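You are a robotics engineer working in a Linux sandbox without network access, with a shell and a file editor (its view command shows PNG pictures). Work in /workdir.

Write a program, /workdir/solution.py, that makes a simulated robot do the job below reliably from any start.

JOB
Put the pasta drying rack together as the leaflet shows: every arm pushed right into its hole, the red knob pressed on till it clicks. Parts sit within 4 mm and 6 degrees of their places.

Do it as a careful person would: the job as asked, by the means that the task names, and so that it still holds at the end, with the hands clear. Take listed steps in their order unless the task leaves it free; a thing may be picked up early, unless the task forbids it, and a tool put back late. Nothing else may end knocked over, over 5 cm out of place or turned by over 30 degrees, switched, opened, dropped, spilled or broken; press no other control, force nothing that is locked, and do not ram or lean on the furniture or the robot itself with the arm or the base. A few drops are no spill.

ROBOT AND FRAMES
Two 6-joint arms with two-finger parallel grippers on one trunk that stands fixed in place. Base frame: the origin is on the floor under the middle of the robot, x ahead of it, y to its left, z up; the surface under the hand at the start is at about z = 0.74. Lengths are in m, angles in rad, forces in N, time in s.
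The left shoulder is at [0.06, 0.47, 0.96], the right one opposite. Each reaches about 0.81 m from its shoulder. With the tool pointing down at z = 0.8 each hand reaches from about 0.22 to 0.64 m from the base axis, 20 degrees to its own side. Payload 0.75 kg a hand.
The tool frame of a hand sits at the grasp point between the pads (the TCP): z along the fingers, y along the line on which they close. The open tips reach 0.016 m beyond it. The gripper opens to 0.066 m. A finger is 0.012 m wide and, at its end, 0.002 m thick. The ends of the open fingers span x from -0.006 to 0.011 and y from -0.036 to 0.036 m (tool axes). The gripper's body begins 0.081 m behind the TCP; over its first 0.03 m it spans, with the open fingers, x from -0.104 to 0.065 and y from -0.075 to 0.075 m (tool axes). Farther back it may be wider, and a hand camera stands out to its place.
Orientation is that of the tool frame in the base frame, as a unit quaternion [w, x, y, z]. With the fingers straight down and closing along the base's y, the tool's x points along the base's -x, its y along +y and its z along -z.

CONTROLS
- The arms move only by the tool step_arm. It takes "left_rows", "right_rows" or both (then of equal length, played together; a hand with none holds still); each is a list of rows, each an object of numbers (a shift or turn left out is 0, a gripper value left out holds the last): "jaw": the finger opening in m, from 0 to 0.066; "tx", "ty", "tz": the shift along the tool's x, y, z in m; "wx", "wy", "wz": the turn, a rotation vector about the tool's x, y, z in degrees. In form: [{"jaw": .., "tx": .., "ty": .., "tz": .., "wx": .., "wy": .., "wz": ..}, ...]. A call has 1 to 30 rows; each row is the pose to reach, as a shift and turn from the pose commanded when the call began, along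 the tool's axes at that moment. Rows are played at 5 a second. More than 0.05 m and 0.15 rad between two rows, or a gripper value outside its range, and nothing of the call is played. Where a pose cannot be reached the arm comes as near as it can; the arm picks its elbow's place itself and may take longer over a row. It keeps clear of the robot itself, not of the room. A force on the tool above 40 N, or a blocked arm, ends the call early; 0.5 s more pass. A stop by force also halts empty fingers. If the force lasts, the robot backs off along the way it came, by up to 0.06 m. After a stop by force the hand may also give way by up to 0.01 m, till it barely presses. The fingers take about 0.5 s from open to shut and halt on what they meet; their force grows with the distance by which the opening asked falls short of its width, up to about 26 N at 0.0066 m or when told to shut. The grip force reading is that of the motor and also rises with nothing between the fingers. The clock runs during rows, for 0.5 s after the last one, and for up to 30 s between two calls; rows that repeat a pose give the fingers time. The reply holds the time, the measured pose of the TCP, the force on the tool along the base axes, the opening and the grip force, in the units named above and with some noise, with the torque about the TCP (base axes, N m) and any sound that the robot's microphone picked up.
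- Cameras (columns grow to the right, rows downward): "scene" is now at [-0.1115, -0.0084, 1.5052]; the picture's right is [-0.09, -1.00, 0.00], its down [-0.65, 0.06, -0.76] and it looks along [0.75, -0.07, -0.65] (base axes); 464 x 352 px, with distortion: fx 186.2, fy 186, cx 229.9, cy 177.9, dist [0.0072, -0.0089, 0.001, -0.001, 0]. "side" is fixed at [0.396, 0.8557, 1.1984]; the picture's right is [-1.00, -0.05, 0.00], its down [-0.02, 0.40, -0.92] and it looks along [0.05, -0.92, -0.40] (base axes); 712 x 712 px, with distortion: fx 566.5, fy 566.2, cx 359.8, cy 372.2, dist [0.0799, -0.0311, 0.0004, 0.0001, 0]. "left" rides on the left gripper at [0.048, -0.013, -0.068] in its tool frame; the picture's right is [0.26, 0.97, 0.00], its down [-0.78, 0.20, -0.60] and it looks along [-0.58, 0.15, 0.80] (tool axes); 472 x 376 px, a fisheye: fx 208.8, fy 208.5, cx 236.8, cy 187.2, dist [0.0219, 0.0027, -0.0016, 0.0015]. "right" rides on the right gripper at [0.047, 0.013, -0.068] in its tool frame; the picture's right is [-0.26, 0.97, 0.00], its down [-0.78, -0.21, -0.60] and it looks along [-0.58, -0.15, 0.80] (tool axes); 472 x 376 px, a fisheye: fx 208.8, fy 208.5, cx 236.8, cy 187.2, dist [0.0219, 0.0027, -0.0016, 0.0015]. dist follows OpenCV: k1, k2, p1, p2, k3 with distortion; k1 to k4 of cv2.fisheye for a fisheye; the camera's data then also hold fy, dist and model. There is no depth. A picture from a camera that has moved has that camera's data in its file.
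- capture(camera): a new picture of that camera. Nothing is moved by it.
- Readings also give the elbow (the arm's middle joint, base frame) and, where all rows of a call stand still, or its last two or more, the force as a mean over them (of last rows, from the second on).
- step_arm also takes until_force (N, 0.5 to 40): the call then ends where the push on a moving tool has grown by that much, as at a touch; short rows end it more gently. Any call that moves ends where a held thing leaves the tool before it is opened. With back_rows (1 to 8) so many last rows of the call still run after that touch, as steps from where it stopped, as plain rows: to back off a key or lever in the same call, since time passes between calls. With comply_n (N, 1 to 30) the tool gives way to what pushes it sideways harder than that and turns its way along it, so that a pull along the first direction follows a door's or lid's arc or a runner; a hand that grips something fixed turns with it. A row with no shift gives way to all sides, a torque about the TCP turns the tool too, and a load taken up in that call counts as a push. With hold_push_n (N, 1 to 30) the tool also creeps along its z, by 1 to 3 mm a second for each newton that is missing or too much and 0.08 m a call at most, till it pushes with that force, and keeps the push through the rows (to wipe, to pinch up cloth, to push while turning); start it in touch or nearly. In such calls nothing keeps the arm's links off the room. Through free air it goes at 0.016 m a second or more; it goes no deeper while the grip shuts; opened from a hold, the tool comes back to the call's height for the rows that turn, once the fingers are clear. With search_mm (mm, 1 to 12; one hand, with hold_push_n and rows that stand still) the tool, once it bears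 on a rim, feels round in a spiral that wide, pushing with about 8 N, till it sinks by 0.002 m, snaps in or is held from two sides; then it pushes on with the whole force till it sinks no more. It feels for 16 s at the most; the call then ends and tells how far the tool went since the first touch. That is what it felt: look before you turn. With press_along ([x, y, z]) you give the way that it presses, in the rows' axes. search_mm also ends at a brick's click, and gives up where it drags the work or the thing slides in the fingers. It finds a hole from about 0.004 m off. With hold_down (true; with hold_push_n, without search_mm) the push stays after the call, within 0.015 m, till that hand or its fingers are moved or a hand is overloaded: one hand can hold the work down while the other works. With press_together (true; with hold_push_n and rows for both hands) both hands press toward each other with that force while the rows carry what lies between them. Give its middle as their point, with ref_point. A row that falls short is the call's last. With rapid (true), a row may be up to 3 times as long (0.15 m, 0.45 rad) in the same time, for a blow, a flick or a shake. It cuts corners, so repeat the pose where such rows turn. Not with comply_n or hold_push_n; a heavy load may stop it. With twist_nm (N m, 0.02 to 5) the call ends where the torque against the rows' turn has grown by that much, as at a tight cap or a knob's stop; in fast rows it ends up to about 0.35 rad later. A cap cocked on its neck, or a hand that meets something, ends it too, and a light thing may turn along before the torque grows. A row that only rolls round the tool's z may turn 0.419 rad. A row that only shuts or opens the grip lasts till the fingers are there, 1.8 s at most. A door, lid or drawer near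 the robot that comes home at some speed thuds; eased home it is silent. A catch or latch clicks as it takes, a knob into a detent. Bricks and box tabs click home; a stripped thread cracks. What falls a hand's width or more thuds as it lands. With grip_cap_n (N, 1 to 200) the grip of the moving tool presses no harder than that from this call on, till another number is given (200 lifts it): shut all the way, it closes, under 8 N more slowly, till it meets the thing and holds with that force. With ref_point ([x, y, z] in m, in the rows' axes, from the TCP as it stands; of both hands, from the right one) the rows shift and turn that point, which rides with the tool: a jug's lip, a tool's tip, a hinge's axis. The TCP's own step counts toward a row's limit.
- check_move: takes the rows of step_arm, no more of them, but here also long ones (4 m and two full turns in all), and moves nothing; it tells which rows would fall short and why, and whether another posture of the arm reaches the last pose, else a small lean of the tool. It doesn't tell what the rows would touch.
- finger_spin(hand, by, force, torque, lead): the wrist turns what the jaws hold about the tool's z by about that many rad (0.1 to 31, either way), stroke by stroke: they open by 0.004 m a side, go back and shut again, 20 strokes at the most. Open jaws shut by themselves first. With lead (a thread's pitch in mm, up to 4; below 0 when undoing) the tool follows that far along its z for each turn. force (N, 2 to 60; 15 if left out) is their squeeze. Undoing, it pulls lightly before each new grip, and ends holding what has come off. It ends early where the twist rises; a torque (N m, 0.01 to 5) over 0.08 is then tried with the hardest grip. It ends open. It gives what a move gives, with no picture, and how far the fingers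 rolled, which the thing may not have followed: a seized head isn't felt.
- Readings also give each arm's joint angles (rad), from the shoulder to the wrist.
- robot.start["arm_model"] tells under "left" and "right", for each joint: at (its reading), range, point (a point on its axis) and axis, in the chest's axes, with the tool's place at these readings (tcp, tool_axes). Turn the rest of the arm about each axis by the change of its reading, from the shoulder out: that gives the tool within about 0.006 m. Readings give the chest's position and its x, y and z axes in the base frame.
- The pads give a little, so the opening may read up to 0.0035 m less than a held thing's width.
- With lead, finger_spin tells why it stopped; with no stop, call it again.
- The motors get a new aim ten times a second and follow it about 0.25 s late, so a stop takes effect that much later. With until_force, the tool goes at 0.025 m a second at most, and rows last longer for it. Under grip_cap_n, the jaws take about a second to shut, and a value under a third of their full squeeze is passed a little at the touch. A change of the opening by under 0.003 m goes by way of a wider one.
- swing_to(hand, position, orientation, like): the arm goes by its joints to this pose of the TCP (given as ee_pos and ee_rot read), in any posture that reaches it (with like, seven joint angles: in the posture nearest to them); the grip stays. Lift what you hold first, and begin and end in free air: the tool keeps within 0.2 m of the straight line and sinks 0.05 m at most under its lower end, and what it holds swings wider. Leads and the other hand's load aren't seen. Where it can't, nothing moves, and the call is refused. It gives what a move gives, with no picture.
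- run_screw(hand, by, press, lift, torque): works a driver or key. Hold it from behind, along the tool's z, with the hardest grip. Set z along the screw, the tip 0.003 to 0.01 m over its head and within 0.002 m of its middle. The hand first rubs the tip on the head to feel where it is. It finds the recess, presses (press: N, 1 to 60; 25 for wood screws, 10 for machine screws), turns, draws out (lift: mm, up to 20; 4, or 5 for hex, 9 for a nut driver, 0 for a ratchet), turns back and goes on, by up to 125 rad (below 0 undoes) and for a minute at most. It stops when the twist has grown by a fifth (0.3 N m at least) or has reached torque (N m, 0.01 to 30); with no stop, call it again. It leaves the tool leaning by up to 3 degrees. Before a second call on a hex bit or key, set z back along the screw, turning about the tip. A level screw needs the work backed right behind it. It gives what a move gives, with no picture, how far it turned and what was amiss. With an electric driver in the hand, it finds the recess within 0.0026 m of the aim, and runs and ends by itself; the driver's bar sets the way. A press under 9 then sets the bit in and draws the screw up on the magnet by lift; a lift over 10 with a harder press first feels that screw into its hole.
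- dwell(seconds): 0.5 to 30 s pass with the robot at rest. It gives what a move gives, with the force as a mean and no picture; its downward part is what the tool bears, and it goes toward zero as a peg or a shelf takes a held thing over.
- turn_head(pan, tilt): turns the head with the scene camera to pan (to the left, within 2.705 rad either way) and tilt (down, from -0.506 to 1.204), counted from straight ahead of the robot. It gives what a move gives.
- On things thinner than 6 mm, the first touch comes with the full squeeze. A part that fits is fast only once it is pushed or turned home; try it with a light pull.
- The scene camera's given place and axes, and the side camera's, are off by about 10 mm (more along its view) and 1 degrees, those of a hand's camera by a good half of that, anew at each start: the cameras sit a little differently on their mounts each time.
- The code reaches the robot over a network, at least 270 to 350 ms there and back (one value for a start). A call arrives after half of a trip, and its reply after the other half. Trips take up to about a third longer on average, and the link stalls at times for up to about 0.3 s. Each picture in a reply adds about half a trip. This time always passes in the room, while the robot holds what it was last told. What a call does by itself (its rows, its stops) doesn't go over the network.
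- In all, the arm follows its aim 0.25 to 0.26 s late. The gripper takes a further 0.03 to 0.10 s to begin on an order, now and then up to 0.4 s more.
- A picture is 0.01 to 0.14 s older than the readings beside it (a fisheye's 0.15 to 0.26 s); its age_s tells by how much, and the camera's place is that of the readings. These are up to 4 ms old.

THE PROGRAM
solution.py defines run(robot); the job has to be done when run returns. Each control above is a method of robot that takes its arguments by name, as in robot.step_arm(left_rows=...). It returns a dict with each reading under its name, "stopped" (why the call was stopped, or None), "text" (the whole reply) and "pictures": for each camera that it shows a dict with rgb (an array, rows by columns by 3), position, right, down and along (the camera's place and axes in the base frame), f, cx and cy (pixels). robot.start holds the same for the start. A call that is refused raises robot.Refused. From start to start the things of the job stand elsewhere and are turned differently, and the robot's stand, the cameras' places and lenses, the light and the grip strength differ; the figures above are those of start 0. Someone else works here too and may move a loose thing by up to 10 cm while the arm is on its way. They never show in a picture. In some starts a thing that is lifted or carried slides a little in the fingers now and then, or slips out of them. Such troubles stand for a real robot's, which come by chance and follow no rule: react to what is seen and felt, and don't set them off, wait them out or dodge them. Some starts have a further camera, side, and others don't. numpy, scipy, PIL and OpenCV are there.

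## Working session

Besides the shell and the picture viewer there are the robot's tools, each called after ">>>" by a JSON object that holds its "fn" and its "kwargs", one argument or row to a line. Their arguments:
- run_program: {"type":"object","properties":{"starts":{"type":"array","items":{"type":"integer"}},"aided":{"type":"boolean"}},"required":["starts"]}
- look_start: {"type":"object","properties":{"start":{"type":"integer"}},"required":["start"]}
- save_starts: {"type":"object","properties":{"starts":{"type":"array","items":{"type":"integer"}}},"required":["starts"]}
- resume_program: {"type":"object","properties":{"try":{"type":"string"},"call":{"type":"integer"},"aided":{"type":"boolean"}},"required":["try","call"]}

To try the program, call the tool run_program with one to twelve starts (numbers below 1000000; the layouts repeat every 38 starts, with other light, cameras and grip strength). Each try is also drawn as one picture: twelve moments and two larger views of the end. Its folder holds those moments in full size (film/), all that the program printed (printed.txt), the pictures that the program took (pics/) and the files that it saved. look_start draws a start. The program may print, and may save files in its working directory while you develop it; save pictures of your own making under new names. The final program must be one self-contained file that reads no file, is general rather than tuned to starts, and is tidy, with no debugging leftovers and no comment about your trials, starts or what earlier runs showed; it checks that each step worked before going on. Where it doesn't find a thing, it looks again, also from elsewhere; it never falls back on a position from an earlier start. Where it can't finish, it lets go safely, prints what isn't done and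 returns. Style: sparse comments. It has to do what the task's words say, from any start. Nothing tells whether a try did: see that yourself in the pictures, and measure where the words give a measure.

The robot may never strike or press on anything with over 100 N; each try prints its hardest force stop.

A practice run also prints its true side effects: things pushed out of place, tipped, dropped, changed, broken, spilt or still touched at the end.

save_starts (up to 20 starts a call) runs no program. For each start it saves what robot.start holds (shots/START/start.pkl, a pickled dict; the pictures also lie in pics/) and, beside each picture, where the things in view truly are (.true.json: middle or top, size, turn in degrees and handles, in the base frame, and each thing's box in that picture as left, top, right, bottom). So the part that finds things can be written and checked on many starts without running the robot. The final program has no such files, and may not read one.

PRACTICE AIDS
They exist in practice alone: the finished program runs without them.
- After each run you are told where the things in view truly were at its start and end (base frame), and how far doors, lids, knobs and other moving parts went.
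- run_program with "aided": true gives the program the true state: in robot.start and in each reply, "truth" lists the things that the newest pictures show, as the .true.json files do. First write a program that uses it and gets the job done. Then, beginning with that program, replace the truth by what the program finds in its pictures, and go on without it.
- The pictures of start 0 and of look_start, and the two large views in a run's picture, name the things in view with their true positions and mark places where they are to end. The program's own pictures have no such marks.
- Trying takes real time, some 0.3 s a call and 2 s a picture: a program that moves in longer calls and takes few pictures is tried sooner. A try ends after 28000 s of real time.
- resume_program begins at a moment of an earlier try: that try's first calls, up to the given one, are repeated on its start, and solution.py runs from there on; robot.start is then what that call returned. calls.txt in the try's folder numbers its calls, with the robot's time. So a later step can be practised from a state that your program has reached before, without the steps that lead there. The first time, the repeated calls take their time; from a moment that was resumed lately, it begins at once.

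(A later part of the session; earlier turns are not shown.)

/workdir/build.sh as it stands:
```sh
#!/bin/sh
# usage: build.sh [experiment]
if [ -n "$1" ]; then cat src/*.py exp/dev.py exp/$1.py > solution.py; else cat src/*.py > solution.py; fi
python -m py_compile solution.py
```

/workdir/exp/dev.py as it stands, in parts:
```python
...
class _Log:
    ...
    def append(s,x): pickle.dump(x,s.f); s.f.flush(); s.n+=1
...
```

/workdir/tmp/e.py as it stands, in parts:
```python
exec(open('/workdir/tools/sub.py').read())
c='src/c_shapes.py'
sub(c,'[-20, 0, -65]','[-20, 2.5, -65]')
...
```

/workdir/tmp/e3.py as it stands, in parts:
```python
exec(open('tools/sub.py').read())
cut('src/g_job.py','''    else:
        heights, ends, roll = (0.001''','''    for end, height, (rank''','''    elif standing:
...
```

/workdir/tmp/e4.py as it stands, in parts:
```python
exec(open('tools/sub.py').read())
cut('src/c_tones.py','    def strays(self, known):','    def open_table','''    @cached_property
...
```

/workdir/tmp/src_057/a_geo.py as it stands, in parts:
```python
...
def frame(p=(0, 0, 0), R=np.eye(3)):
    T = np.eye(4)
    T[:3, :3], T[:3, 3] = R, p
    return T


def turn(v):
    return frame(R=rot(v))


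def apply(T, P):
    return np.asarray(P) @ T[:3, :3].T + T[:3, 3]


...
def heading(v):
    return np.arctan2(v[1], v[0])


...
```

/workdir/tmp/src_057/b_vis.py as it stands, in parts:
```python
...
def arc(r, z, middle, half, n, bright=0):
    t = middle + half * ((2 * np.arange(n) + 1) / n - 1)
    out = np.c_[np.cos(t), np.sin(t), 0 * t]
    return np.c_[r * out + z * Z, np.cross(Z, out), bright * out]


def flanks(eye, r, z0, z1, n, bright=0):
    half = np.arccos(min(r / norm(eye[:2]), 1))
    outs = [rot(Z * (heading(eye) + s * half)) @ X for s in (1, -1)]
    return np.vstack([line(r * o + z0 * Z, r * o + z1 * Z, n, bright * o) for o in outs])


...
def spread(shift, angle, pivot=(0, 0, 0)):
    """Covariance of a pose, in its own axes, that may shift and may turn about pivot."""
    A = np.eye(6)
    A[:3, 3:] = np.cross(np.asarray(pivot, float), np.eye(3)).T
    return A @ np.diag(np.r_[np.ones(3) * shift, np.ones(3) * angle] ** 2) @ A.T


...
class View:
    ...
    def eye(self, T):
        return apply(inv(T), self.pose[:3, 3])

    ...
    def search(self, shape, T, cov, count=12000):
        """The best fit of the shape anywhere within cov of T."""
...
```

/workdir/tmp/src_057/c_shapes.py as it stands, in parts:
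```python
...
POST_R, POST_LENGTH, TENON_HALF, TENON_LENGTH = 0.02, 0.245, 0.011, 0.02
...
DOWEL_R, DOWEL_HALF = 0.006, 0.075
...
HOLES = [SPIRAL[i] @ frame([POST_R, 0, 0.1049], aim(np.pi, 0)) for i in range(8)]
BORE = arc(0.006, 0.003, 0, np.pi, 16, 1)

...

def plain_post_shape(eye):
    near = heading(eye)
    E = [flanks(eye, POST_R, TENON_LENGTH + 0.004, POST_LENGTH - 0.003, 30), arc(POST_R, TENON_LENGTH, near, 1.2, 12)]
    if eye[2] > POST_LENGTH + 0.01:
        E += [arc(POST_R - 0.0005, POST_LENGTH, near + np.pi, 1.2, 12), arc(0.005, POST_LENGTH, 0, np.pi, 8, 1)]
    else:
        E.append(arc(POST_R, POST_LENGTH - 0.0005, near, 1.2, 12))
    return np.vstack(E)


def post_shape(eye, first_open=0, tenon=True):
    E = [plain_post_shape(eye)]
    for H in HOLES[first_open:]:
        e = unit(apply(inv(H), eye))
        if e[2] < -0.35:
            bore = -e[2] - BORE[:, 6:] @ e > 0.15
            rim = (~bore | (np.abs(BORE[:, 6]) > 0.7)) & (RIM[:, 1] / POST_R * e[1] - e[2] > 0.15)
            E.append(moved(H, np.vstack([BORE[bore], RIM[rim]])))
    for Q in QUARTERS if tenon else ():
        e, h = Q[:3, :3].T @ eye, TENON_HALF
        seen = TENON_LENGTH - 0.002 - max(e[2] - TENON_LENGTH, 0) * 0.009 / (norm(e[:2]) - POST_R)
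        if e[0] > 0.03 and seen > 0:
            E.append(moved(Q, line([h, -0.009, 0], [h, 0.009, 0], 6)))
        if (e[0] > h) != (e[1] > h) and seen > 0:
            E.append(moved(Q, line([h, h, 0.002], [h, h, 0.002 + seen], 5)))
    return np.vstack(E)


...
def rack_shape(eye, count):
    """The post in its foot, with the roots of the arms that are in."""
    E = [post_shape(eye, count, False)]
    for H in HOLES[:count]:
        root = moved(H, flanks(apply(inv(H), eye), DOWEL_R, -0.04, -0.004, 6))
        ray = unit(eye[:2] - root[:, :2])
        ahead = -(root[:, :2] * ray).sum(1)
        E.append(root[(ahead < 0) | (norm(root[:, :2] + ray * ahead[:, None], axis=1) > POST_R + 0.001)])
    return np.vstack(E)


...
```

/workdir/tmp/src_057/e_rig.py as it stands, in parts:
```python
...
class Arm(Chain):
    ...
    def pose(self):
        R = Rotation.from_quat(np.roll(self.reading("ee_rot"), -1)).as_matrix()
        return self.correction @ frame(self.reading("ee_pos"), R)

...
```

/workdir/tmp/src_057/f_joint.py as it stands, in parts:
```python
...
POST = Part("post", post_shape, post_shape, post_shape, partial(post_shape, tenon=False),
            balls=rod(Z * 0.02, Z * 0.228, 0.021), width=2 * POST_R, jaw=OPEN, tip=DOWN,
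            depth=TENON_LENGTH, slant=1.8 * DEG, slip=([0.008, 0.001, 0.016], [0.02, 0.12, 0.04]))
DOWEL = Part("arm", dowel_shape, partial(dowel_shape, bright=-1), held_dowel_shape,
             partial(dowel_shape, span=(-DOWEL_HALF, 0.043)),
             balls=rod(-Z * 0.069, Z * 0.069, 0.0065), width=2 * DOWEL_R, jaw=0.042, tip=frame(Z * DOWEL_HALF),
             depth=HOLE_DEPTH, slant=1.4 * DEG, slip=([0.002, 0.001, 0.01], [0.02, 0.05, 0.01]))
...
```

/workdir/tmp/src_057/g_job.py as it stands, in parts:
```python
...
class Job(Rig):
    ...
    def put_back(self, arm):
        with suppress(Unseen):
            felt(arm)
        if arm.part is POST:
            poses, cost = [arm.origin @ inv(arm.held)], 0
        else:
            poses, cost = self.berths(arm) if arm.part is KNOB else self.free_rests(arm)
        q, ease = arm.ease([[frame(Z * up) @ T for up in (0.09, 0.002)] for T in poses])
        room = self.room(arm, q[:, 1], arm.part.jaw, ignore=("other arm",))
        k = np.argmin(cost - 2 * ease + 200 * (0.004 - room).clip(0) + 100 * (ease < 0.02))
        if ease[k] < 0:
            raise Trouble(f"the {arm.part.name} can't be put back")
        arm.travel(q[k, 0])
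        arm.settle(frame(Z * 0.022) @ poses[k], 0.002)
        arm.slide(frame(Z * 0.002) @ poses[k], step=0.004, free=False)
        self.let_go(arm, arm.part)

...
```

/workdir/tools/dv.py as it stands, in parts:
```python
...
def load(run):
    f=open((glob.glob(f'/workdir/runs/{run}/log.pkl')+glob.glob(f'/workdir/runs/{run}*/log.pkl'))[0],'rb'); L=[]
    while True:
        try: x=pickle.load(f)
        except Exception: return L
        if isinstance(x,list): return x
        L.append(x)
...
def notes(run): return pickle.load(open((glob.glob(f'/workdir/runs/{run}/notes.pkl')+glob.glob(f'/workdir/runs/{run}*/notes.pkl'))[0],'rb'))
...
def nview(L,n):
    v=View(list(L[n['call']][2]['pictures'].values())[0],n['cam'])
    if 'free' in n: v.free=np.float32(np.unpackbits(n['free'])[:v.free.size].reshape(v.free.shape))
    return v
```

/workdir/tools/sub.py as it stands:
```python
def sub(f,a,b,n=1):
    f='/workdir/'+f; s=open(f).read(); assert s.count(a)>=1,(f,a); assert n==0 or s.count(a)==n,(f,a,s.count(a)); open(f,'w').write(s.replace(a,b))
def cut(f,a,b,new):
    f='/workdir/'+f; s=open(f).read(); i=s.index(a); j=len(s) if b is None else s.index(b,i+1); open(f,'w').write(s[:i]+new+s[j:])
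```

```bash
cd /workdir && python3 - <<'E'
exec(open('tools/sub.py').read())
S='src/c_shapes.py'
cut(S,'def plain_post_shape','def post_shape','''def plain_post_shape(eye):
    near, above = heading(eye), (eye[2] - POST_LENGTH) / norm(eye[:2])
    E = [flanks(eye, POST_R, TENON_LENGTH + 0.004, POST_LENGTH - 0.003, 30), arc(POST_R, TENON_LENGTH, near, 1.2, 12)]
    if above < 0.6:
        E.append(arc(POST_R, POST_LENGTH - 0.0005, near, 1.2, 12))
        E[-1][:, 8] = above > 0.06
    if above > 0.06:
        E.append(arc(POST_R - 0.0005, POST_LENGTH, near + np.pi, 1.2, 12))
    if above > 0.3:
        E.append(arc(0.005, POST_LENGTH, 0, np.pi, 8, 1))
    return np.vstack(E)


''')
sub(S,'''    for H in HOLES[:count]:
        root =''','''    for H in (H @ DROOP for H in HOLES[:count]):
        root =''')
sub(S,'BORE = arc(','DROOP = frame(X * 0.0004) @ turn(-Y * 0.03)\nBORE = arc(')
E
sed -i "s/^V={.*/V={'old':old,'new':old}/" tmp/t40.py; python3 tmp/t40.py 057 055
```

```text
3 24 mean [1.4 1.4] sd [0.6 0.6] share [0.76 0.77] above -0.22
4 24 mean [1.6 1.6] sd [0.4 0.3] share [0.79 0.79] above -0.14
5 24 mean [1.6 1.6] sd [0.5 0.5] share [0.75 0.75] above -0.05
6 24 mean [1.5 1.5] sd [0.4 0.4] share [0.74 0.75] above 0.03
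7 24 mean [1.4 1.4] sd [0.5 0.5] share [0.71 0.71] above 0.13
[[  1.15   1.15 698.76 698.76   0.09]
 [  1.56   1.52 713.09 721.29   0.11]
 [  2.3    2.28 743.07 744.17   0.14]
 [  1.44   1.58 712.94 737.79   0.1 ]
 [  1.53   1.59 734.3  744.41   0.16]
 [  1.54   1.28 700.83 737.42   0.16]
 [  1.5    1.5  669.09 669.09   0.13]
 [  2.08   2.09 709.67 716.86   0.14]
 [  0.68   0.69 710.64 708.32   0.16]
 [  1.61   1.61 661.25 661.25   0.1 ]
 [  0.91   0.93 758.52 764.04   0.11]
 [  0.68   0.65 749.99 749.16   0.14]
 [  0.98   0.98 662.96 662.96   0.12]
 [  2.07   2.12 749.87 745.75   0.13]
 [  1.23   1.37 678.55 674.46   0.12]
 [  1.79   1.79 696.12 696.12   0.11]
 [  1.49   1.48 753.66 754.16   0.13]
 [  0.47   0.45 703.18 706.59   0.15]
 [  1.16   1.16 729.32 741.22   0.11]
 [  2.01   2.01 680.1  680.1    0.13]
 [  0.66   0.67 716.79 728.15   0.2 ]
 [  1.75   1.7  702.11 704.36   0.09]
 [  1.62   1.64 743.51 749.33   0.11]
 [  1.22   1.22 640.06 640.06   0.2 ]]
```

```bash
cd /workdir && cat > tmp/t43.py <<'E'
exec(open('/workdir/tools/dv.py').read())
import os,re
R=[]
for pre in sys.argv[1:]:
  for d in sorted(glob.glob(f'/workdir/runs/{pre}*')):
    run=os.path.basename(d); L=load(run); N=notes(run); lines=open(d+'/dev.txt').read().split('\n')
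    for l in lines:
        m=re.match(r'\s*(\d+)\s+gauge (\d) ([-0-9.]+) (\{.*\})',l)
        if not m: continue
        c,i,g,td=int(m[1]),int(m[2]),float(m[3]),eval(m[4])
        if i not in td: continue
        a=[n for n in N if n['call']==c and n['tag']=='rack'][0]; v=nview(L,a)
        H=v.search(partial(rack_shape,count=i+1),a['prior'],a['cov']).pose@HOLES[i]
        row=[td[i],g]
        for K,cov in ((H,spread([0.0015, 0.0015, 0.008], [0.05, 0.02, 0.01], Z * 0.06)),(H@DROOP,spread([0.0015, 0.0015, 0.008], [0.05, 0.02, 0.01], Z * 0.06)),(H@DROOP,spread([0.001, 0.0015, 0.008], [0.05, 0.01, 0.01], Z * 0.06))):
            T=v.search(DOWEL.sunk_shape,K@frame(Z*(0.022-DOWEL_HALF)),cov,4000).pose
            row.append(1000*apply(inv(H)@T,Z*DOWEL_HALF)[2])
        R.append(row+[i])
        if td[i]<27 or min(row[1:])<27.3: print(run,c,i,np.round(row,1))
R=np.array(R); ok=R[:,0]>=27.3
print(len(R),'seated mean',R[ok].mean(0).round(2),'sd',R[ok].std(0).round(2),'min',R[ok].min(0).round(1),'max',R[ok].max(0).round(1))
print('proud err',(R[~ok,1:5]-R[~ok,:1]).mean(0).round(2),(R[~ok,1:5]-R[~ok,:1]).std(0).round(2))
E
time python3 tmp/t43.py 057 056 055_start26
```

```text
057_start266 235 1 [28.5 26.4 28.  27.4 27.5]
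057_start266 316 2 [28.8 27.5 27.7 27.2 27.2]
057_start266 685 7 [29.5 27.3 27.4 26.8 26.8]
057_start267 148 0 [28.8 28.3 28.3 27.3 27.3]
057_start267 416 4 [28.4 27.6 27.8 26.9 26.7]
057_start267 545 6 [28.5 25.6 26.4 28.5 28.6]
057_start267 555 6 [28.5 27.2 27.8 27.3 27.4]
057_start268 192 0 [28.7 27.5 27.5 27.1 27.1]
057_start268 360 2 [28.9 28.6 27.9 27.4 27.2]
057_start268 686 6 [28.7 28.9 27.5 27.  27.1]
057_start269 152 0 [28.  26.4 26.4 26.  25.8]
057_start269 163 0 [28.9 26.9 27.  26.8 26.8]
057_start269 175 0 [28.9 26.  26.1 25.7 25.4]
057_start269 197 0 [28.9 27.5 27.6 26.8 26.8]
057_start269 468 4 [28.8 28.1 28.1 27.2 26.8]
057_start270 400 4 [28.5 28.  27.7 26.9 26.8]
057_start271 462 4 [28.1 27.4 27.4 27.  26.8]
057_start271 673 7 [28.5 28.  27.6 27.2 27.3]
057_start272 735 7 [20.8 17.9 19.8 19.4 19.5]
057_start273 141 0 [28.9 27.4 27.4 27.  27. ]
057_start273 293 2 [28.9 26.7 28.  27.7 27.7]
057_start274 133 0 [27.  25.8 25.9 22.8 25.4]
057_start274 146 0 [29.  27.9 27.8 27.3 27.2]
057_start274 461 4 [28.6 28.7 28.3 23.6 26.7]
057_start274 604 6 [30.3 28.7 28.1 27.1 27.1]
057_start275 549 5 [22.  21.6 21.8 21.4 21.4]
057_start290 359 3 [28.7 29.1 26.9 26.3 26.2]
057_start290 433 4 [28.6 28.  27.6 27.2 27.1]
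057_start290 574 6 [29.5 27.7 27.6 27.1 27.2]
057_start290 649 7 [24.8 24.6 23.6 23.3 23.6]
057_start290 659 7 [26.1 27.  25.6 24.9 25.3]
057_start292 428 3 [22.4 21.6 21.3 20.7 20.7]
057_start292 573 5 [28.4 28.3 28.4 27.7 23. ]
056_start228 182 0 [17.9 17.3 17.3 16.8 16.9]
056_start228 190 0 [28.3 27.5 27.4 27.2 27.2]
056_start228 260 1 [20.6 20.7 20.4 19.8 19.9]
056_start228 336 2 [19.6 19.3 19.5 18.8 18.8]
056_start228 344 2 [20.5 20.7 20.7 20.1 20.2]
056_start228 353 2 [21.8 20.7 21.5 21.1 21.1]
056_start228 369 2 [22.9 21.8 21.7 21.  21.1]
056_start228 377 2 [23.  22.2 23.3 22.8 22.9]
056_start228 386 2 [24.  23.4 23.  22.6 22.5]
056_start228 397 2 [24.8 23.8 24.2 24.  24. ]
056_start228 405 2 [24.9 24.4 24.8 24.6 24.6]
056_start228 413 2 [26.  24.9 24.9 24.8 24.8]
056_start228 426 2 [25.9 26.7 24.9 24.6 24.5]
056_start228 489 3 [19.9 20.  19.6 19.  19.2]
056_start228 498 3 [22.  22.1 21.6 21.2 21.2]
056_start228 506 3 [23.2 23.4 23.1 22.8 22.8]
056_start228 587 4 [19.  21.3 16.6 15.4 15. ]
056_start228 596 4 [18.4 20.1 21.4 19.7 20.7]
056_start228 605 4 [28.4 27.4 28.2 27.2 27.2]
056_start228 674 5 [20.3 21.1 21.2 20.1 20.5]
056_start228 748 6 [21.  21.7 21.8 20.6 20.9]
056_start228 821 7 [21.2 21.4 20.7 19.7 20. ]
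056_start229 158 0 [20.9 21.1 21.1 20.3 20.2]
056_start229 168 0 [20.5 20.7 20.8 19.8 19.7]
056_start229 177 0 [21.8 21.4 21.6 20.4 20.4]
056_start229 240 1 [17.5 18.5 18.8 17.9 18.4]
056_start229 250 1 [20.  19.3 19.8 19.2 19.3]
056_start229 328 2 [19.2 19.7 19.6 18.8 19.1]
056_start229 337 2 [20.5 19.9 19.9 19.2 19.3]
056_start229 346 2 [29.2 28.1 27.6 27.3 27.3]
056_start229 417 3 [19.3 19.6 19.5 18.5 18.7]
056_start229 493 4 [19.3 19.5 22.2 20.7 21.3]
056_start229 502 4 [21.  21.3 32.7 20.1 19.9]
056_start229 511 4 [21.  23.2 23.7 22.  22.4]
056_start229 526 4 [21.  17.1 16.8 20.6 20.6]
056_start229 535 4 [27.1 26.  26.  25.7 25.7]
056_start229 544 4 [28.5 27.1 27.  26.7 26.7]
056_start229 596 5 [16.3 18.4 18.3 17.1 17.6]
056_start229 675 6 [20.  20.3 19.6 18.5 18.9]
056_start229 736 7 [19.2 20.1 20.3 19.2 19.7]
056_start261 166 0 [18.7 20.8 20.8 19.9 20.2]
056_start261 174 0 [19.9 21.2 21.2 20.5 20.7]
056_start261 185 0 [22.2 22.3 22.3 21.7 21.7]
056_start261 201 0 [22.3 22.9 22.9 22.6 22.7]
056_start261 209 0 [24.4 24.2 24.2 23.9 24. ]
056_start261 218 0 [24.4 25.5 25.6 25.5 25.5]
056_start261 232 0 [25.5 25.9 26.1 25.7 25.7]
056_start261 311 1 [20.3 20.3 20.6 19.8 20.3]
056_start261 319 1 [23.  23.4 23.4 22.9 22.8]
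056_start261 327 1 [25.8 21.2 21.6 21.1 21.1]
056_start261 343 1 [26.8 25.6 25.5 25.2 25. ]
056_start261 420 2 [19.9 22.9 21.7 20.8 21.3]
056_start261 429 2 [22.2 22.3 24.2 23.6 23.7]
056_start261 439 2 [22.4 23.2 23.1 22.6 22.6]
056_start261 454 2 [24.4 24.  24.  23.7 23.7]
056_start261 462 2 [25.5 25.7 25.8 25.6 25.6]
056_start261 472 2 [26.6 26.8 26.9 26.7 26.7]
056_start261 536 3 [19.1 21.2 21.6 19.9 20.3]
056_start261 544 3 [20.3 22.3 22.2 20.6 20.3]
056_start261 552 3 [28.7 29.4 29.2 28.  27. ]
056_start261 600 4 [19.3 21.4 21.2 20.1 20.5]
056_start261 609 4 [20.6 21.2 21.7 20.5 20.8]
056_start261 689 5 [19.9 20.5 20.7 20.3 20.4]
056_start261 698 5 [22.9 22.8 23.  22.4 22.4]
056_start261 776 6 [19.6 20.9 20.7 19.8 20.2]
056_start261 784 6 [20.8 21.6 21.4 20.8 21. ]
056_start261 793 6 [20.7 22.6 22.3 21.9 22. ]
056_start261 808 6 [23.4 24.1 23.9 23.3 23.4]
056_start261 816 6 [25.6 26.3 25.9 25.5 25.6]
056_start261 894 7 [19.6 21.6 21.3 20.3 20.6]
056_start261 903 7 [19.4 21.7 21.3 20.  20.2]
056_start261 912 7 [20.3 21.8 21.5 20.4 20.8]
056_start261 927 7 [27.9 27.4 27.2 26.8 26.9]
056_start263 142 0 [17.7 19.2 19.2 18.3 18.5]
056_start263 225 1 [20.  20.4 19.9 19.3 19.1]
056_start263 233 1 [29.  27.9 27.6 27.  26.8]
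056_start263 304 2 [22.  22.7 23.3 22.6 23. ]
056_start263 383 3 [20.3 21.8 22.2 20.8 21. ]
056_start263 391 3 [20.2 22.8 21.5 27.7 27.8]
056_start263 399 3 [19.8 22.5 24.1 22.2 22.5]
056_start263 414 3 [28.5 27.4 27.6 27.1 27.1]
056_start263 460 4 [17.9 20.  19.7 18.4 19.1]
056_start263 469 4 [24.8 25.2 25.8 24.8 25.3]
056_start263 544 5 [19.  19.8 19.6 18.7 19. ]
056_start263 552 5 [22.6 23.8 23.5 20.  22.8]
056_start263 562 5 [26.4 25.5 24.1 25.  25.1]
056_start263 578 5 [29.4 26.6 25.2 25.  24.9]
056_start263 586 5 [28.9 24.5 18.2 27.5 27.5]
056_start263 645 6 [22.9 22.4 22.5 21.9 22.1]
056_start263 739 7 [21.1 23.2 22.9 21.7 21.6]
055_start260 454 4 [28.1 27.  27.6 27.  27. ]
055_start260 579 6 [28.5 28.9 27.5 26.9 27. ]
055_start261 236 1 [20.  21.4 21.5 20.4 20.5]
055_start261 246 1 [21.5 22.7 22.7 21.5 21.7]
055_start261 256 1 [24.4 25.6 25.6 24.5 23.9]
055_start261 389 3 [15.8 17.5 17.5 16.6 17. ]
055_start261 399 3 [15.9 18.1 18.2 17.3 17.6]
055_start261 409 3 [16.9 20.  19.8 18.8 19.3]
055_start261 430 3 [19.9 19.6 19.3 18.7 18.9]
055_start261 440 3 [24.2 23.2 23.8 23.3 23.2]
055_start261 451 3 [24.  23.9 24.  23.5 23.5]
055_start261 470 3 [24.  23.8 23.6 23.1 23.3]
055_start262 837 7 [29.1 28.9 27.9 27.3 27.3]
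055_start263 225 1 [24.8 23.7 24.2 23.1 22.3]
055_start263 237 1 [28.8 27.5 27.7 26.7 26.1]
055_start263 517 5 [29.1 27.7 28.7 23.9 23.8]
055_start264 640 7 [29.  26.6 30.3 29.9 29.9]
055_start265 279 1 [28.5 28.6 28.  26.6 25.9]
278 seated mean [28.82 28.43 28.38 27.82 27.82  3.47] sd [0.41 0.85 1.11 0.83 0.92 2.31] min [27.7 24.5 18.2 23.6 23.   0. ] max [30.3 30.7 31.  30.1 30.6  7. ]
proud err [ 0.44  0.54 -0.27 -0.07] [1.31 1.77 1.39 1.42]
real	4m6.954s
user	3m50.638s
sys	0m4.528s
```

```bash
cd /workdir && grep -H thud runs/04[6-9]*/dev.txt runs/05*/dev.txt | cut -c1-150 | awk -F/ '{print $2, $3}' | cut -c1-130 | head -50; ls runs | cut -c1-3 | uniq -c | tail -14 | tr '\n' ' '
```

```text
050_start142 dev.txt: 173 NOTE step_arm ['heard: thud']
050_start143 dev.txt: 161 NOTE step_arm ['heard: thud']
050_start143 dev.txt: 186 NOTE step_arm ['heard: thud']
050_start145 dev.txt: 177 NOTE step_arm ['heard: thud']
051_start148 dev.txt: 372 NOTE step_arm ['heard: thud']
051_start149 dev.txt: 118 NOTE step_arm ['heard: thud']
051_start149 dev.txt: 351 NOTE step_arm ['heard: thud']
051_start150 dev.txt: 734 NOTE step_arm ['heard: thud']
052_start160 dev.txt:  66 NOTE step_arm ['heard: thud']
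052_start165 dev.txt:  72 NOTE step_arm ['heard: thud']
052_start189 dev.txt:  78 NOTE step_arm ['heard: thud']
052_start189 dev.txt:  79 NOTE step_arm ['heard: thud, thud']
053_start157 dev.txt:  68 NOTE step_arm ['heard: thud']
053_start160 dev.txt:  65 NOTE step_arm ['heard: thud']
053_start176 dev.txt:  77 NOTE step_arm ['heard: thud']
054_start186 dev.txt: 114 NOTE step_arm ['heard: thud']
054_start188 dev.txt: 104 NOTE step_arm ['heard: thud']
054_start188 dev.txt: 382 NOTE step_arm ['heard: thud']
054_start227 dev.txt: 473 NOTE step_arm ['heard: thud']
056_start228 dev.txt:  58 NOTE step_arm ['heard: thud', 'stopped in row 11 (left hand): the held thing left the tool; the commande
057_start272 dev.txt: 770 NOTE swing_to ['heard: thud', 'stopped (right hand): the held thing left the tool; the commanded pose is
      5 044       4 045      12 046      12 047       6 048      12 049       6 050       6 051       8 052       6 053       6 054      12 055       4 056      12 057 # NOTES (dev)
```

```bash
cd /workdir && awk '$1>=45 && $1<=150' runs/057_start268/dev.txt | grep -v creep | cut -c1-190 | head -50; ls exp | tr '\n' ' '
```

```text
  50 STEP set_post ()
  53 MOVED rack foot [0.388 0.034 0.753] [0.444 0.007 0.753] 0
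  53 SURVEY t=81 real=69 foot [0.452 0.004] [([0.444, 0.007, 0.753], -105.0, 0)] {'post': 2, 'arm': 8, 'knob': 1, 'stray arm': 0} {}
  57    see post 0.91 1 [22.2 24.3 11.   1.1 -1.3  0.6]
  61    see post 0.86 0 [-1.2  0.  -0.3  0.6  0.   0. ]
  62    see post 0.83 0 [-1.  -0.6 -0.2  0.4 -0.1 -0.2]
  70   gripped left post 0.0391 [-1.3  0.  -0.6  0.3 -0.2 -0. ]
  72    see held post 0.72 0 [-1.1  0.5 -0.6  0.3  0.2  0. ]
  75    see foot 0.84 0 [ 1.5  1.4  0.6 -0.6  0.2 -0.4]
  75     foot [0.4499 0.0065] 75 [([0.444, 0.007, 0.753], -105.0, 0)]
  78    see held post 0.77 1 [ 2.2  2.3 -4.7  0.7 -0.6  2.1]
  79    see post 0.69 1 [11.4  0.3 -0.2 -0.1 -0.4  0.8]
  79 TROUBLE Trouble('the post faces another way than it seemed to') [('set_post', 1739), ('enter', 1223), ('measure', 1160), ('check_spiral', 1144)]
  86 SURVEY t=134 real=115 foot [0.452 0.004] [([0.444, 0.007, 0.753], -105.0, 0)] {'post': 0, 'arm': 8, 'knob': 1, 'stray arm': 0} {}
  86 TROUBLE Stuck("the post can't be brought to its hole like this") [('set_post', 1737), ('bring', 1661)]
  88    see held post 0.84 0 [-0.9 -1.3  0.7 -0.7  0.4 -0.4]
  89 SURVEY t=137 real=120 foot [0.452 0.004] [([0.444, 0.007, 0.753], -105.0, 0)] {'post': 0, 'arm': 8, 'knob': 1, 'stray arm': 0} {}
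  92    see foot 0.85 0 [ 4.1  0.5  0.2  0.6 -0.2 -0.2]
  92     foot [0.4537 0.0072] 75 [([0.444, 0.007, 0.753], -105.0, 0)]
  95    see held post 0.74 0 [-4.5 -6.5 -3.8 -1.4  1.1  1. ]
  96    see post 0.87 0 [-8.4 -0.6  1.  -0.2 -0.1  0.5]
  96      cmp 0.82 0.87 [-13.2   4.3 -51.8  -1.6  -0.6  -0.7] sd [2.3 1.4 1.3 0.5 0.6] read [ -4.8   3.5 -51.   -1.4  -0.7]
  98      cmp 0.83 0.88 [ -0.1   1.5 -13.4   0.3  -0.4  -0.8] sd [2.7 1.5 1.9 0.6 0.6] read [  1.1   2.5 -14.5   0.1  -0.1]
 109 MOVED rack post [0.448 0.008 0.899] [0.444 0.009 0.869] 1
 109    progress [16.5  0.4] [-0.6  0. ] 28N [([0.444, 0.009, 0.869], 75.0, 1)] [1]
 111    progress [18.3  0.4] [-0.9 -0.1] 27N [([0.445, 0.009, 0.868], 75.0, 1)] [1]
 116    see post 0.89 0 [-0.5 -0.1  1.3  0.1 -0.1  0.2]
 116 STEP set_dowel (0,)
 121 SURVEY t=177 real=152 foot [0.452 0.004] [([0.444, 0.007, 0.753], -105.0, 0)] {'post': 0, 'arm': 8, 'knob': 1, 'stray arm': 0} {}
 121 TURN 20 75 [([0.444, 0.007, 0.867], 75.0, 0)]
 126    see post 0.81 0 [ 0.6  0.3  0.1  0.  -0.  -0.3]
 132   gripped left post 0.0396 [ 0.1 -0.  -0.2 -0.   0.1 -0. ]
 132   place [0.46 0.  ] [0.452 0.004]
 138   turned [0.4535 0.0083] 97 [([0.445, 0.001, 0.867], 97.0, 0)] [([0.445, 0.001, 0.753], -83.0, 0)]
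 141   place [0.46 0.  ] [0.452 0.004]
 145    see arm 0.92 0 [-0.2  5.7  6.4 -2.4  0.   0.3]
 147    see arm 0.81 0 [-0.8 -2.1 -0.7  0.2  0.8 -0.5]
base.py chaos.py chaospost.py dev.py drop.py droppost.py e1.py e10.py e11.py e12.py e13.py e14.py e15.py e16.py e17.py e18.py e19.py e2.py e20.py e21.py e22.py e3.py e4.py e5.py e6.py e7.py e8.py e9.py full.py g1.py jam.py knob.py push.py short.py turn.py 
```

```bash
cd /workdir && python3 - <<'E'
exec(open('tools/sub.py').read())
G='src/g_job.py'
sub(G,'''        q, ease = arm.ease([[frame(Z * up) @ T for up in (0.09, 0.002)] for T in poses])''','''        lift = 0.05 if arm.part is POST else 0.09
        q, ease = arm.ease([[frame(Z * up) @ T for up in (lift, 0.002)] for T in poses])''')
E
./build.sh full
```

```text
(no output)
```

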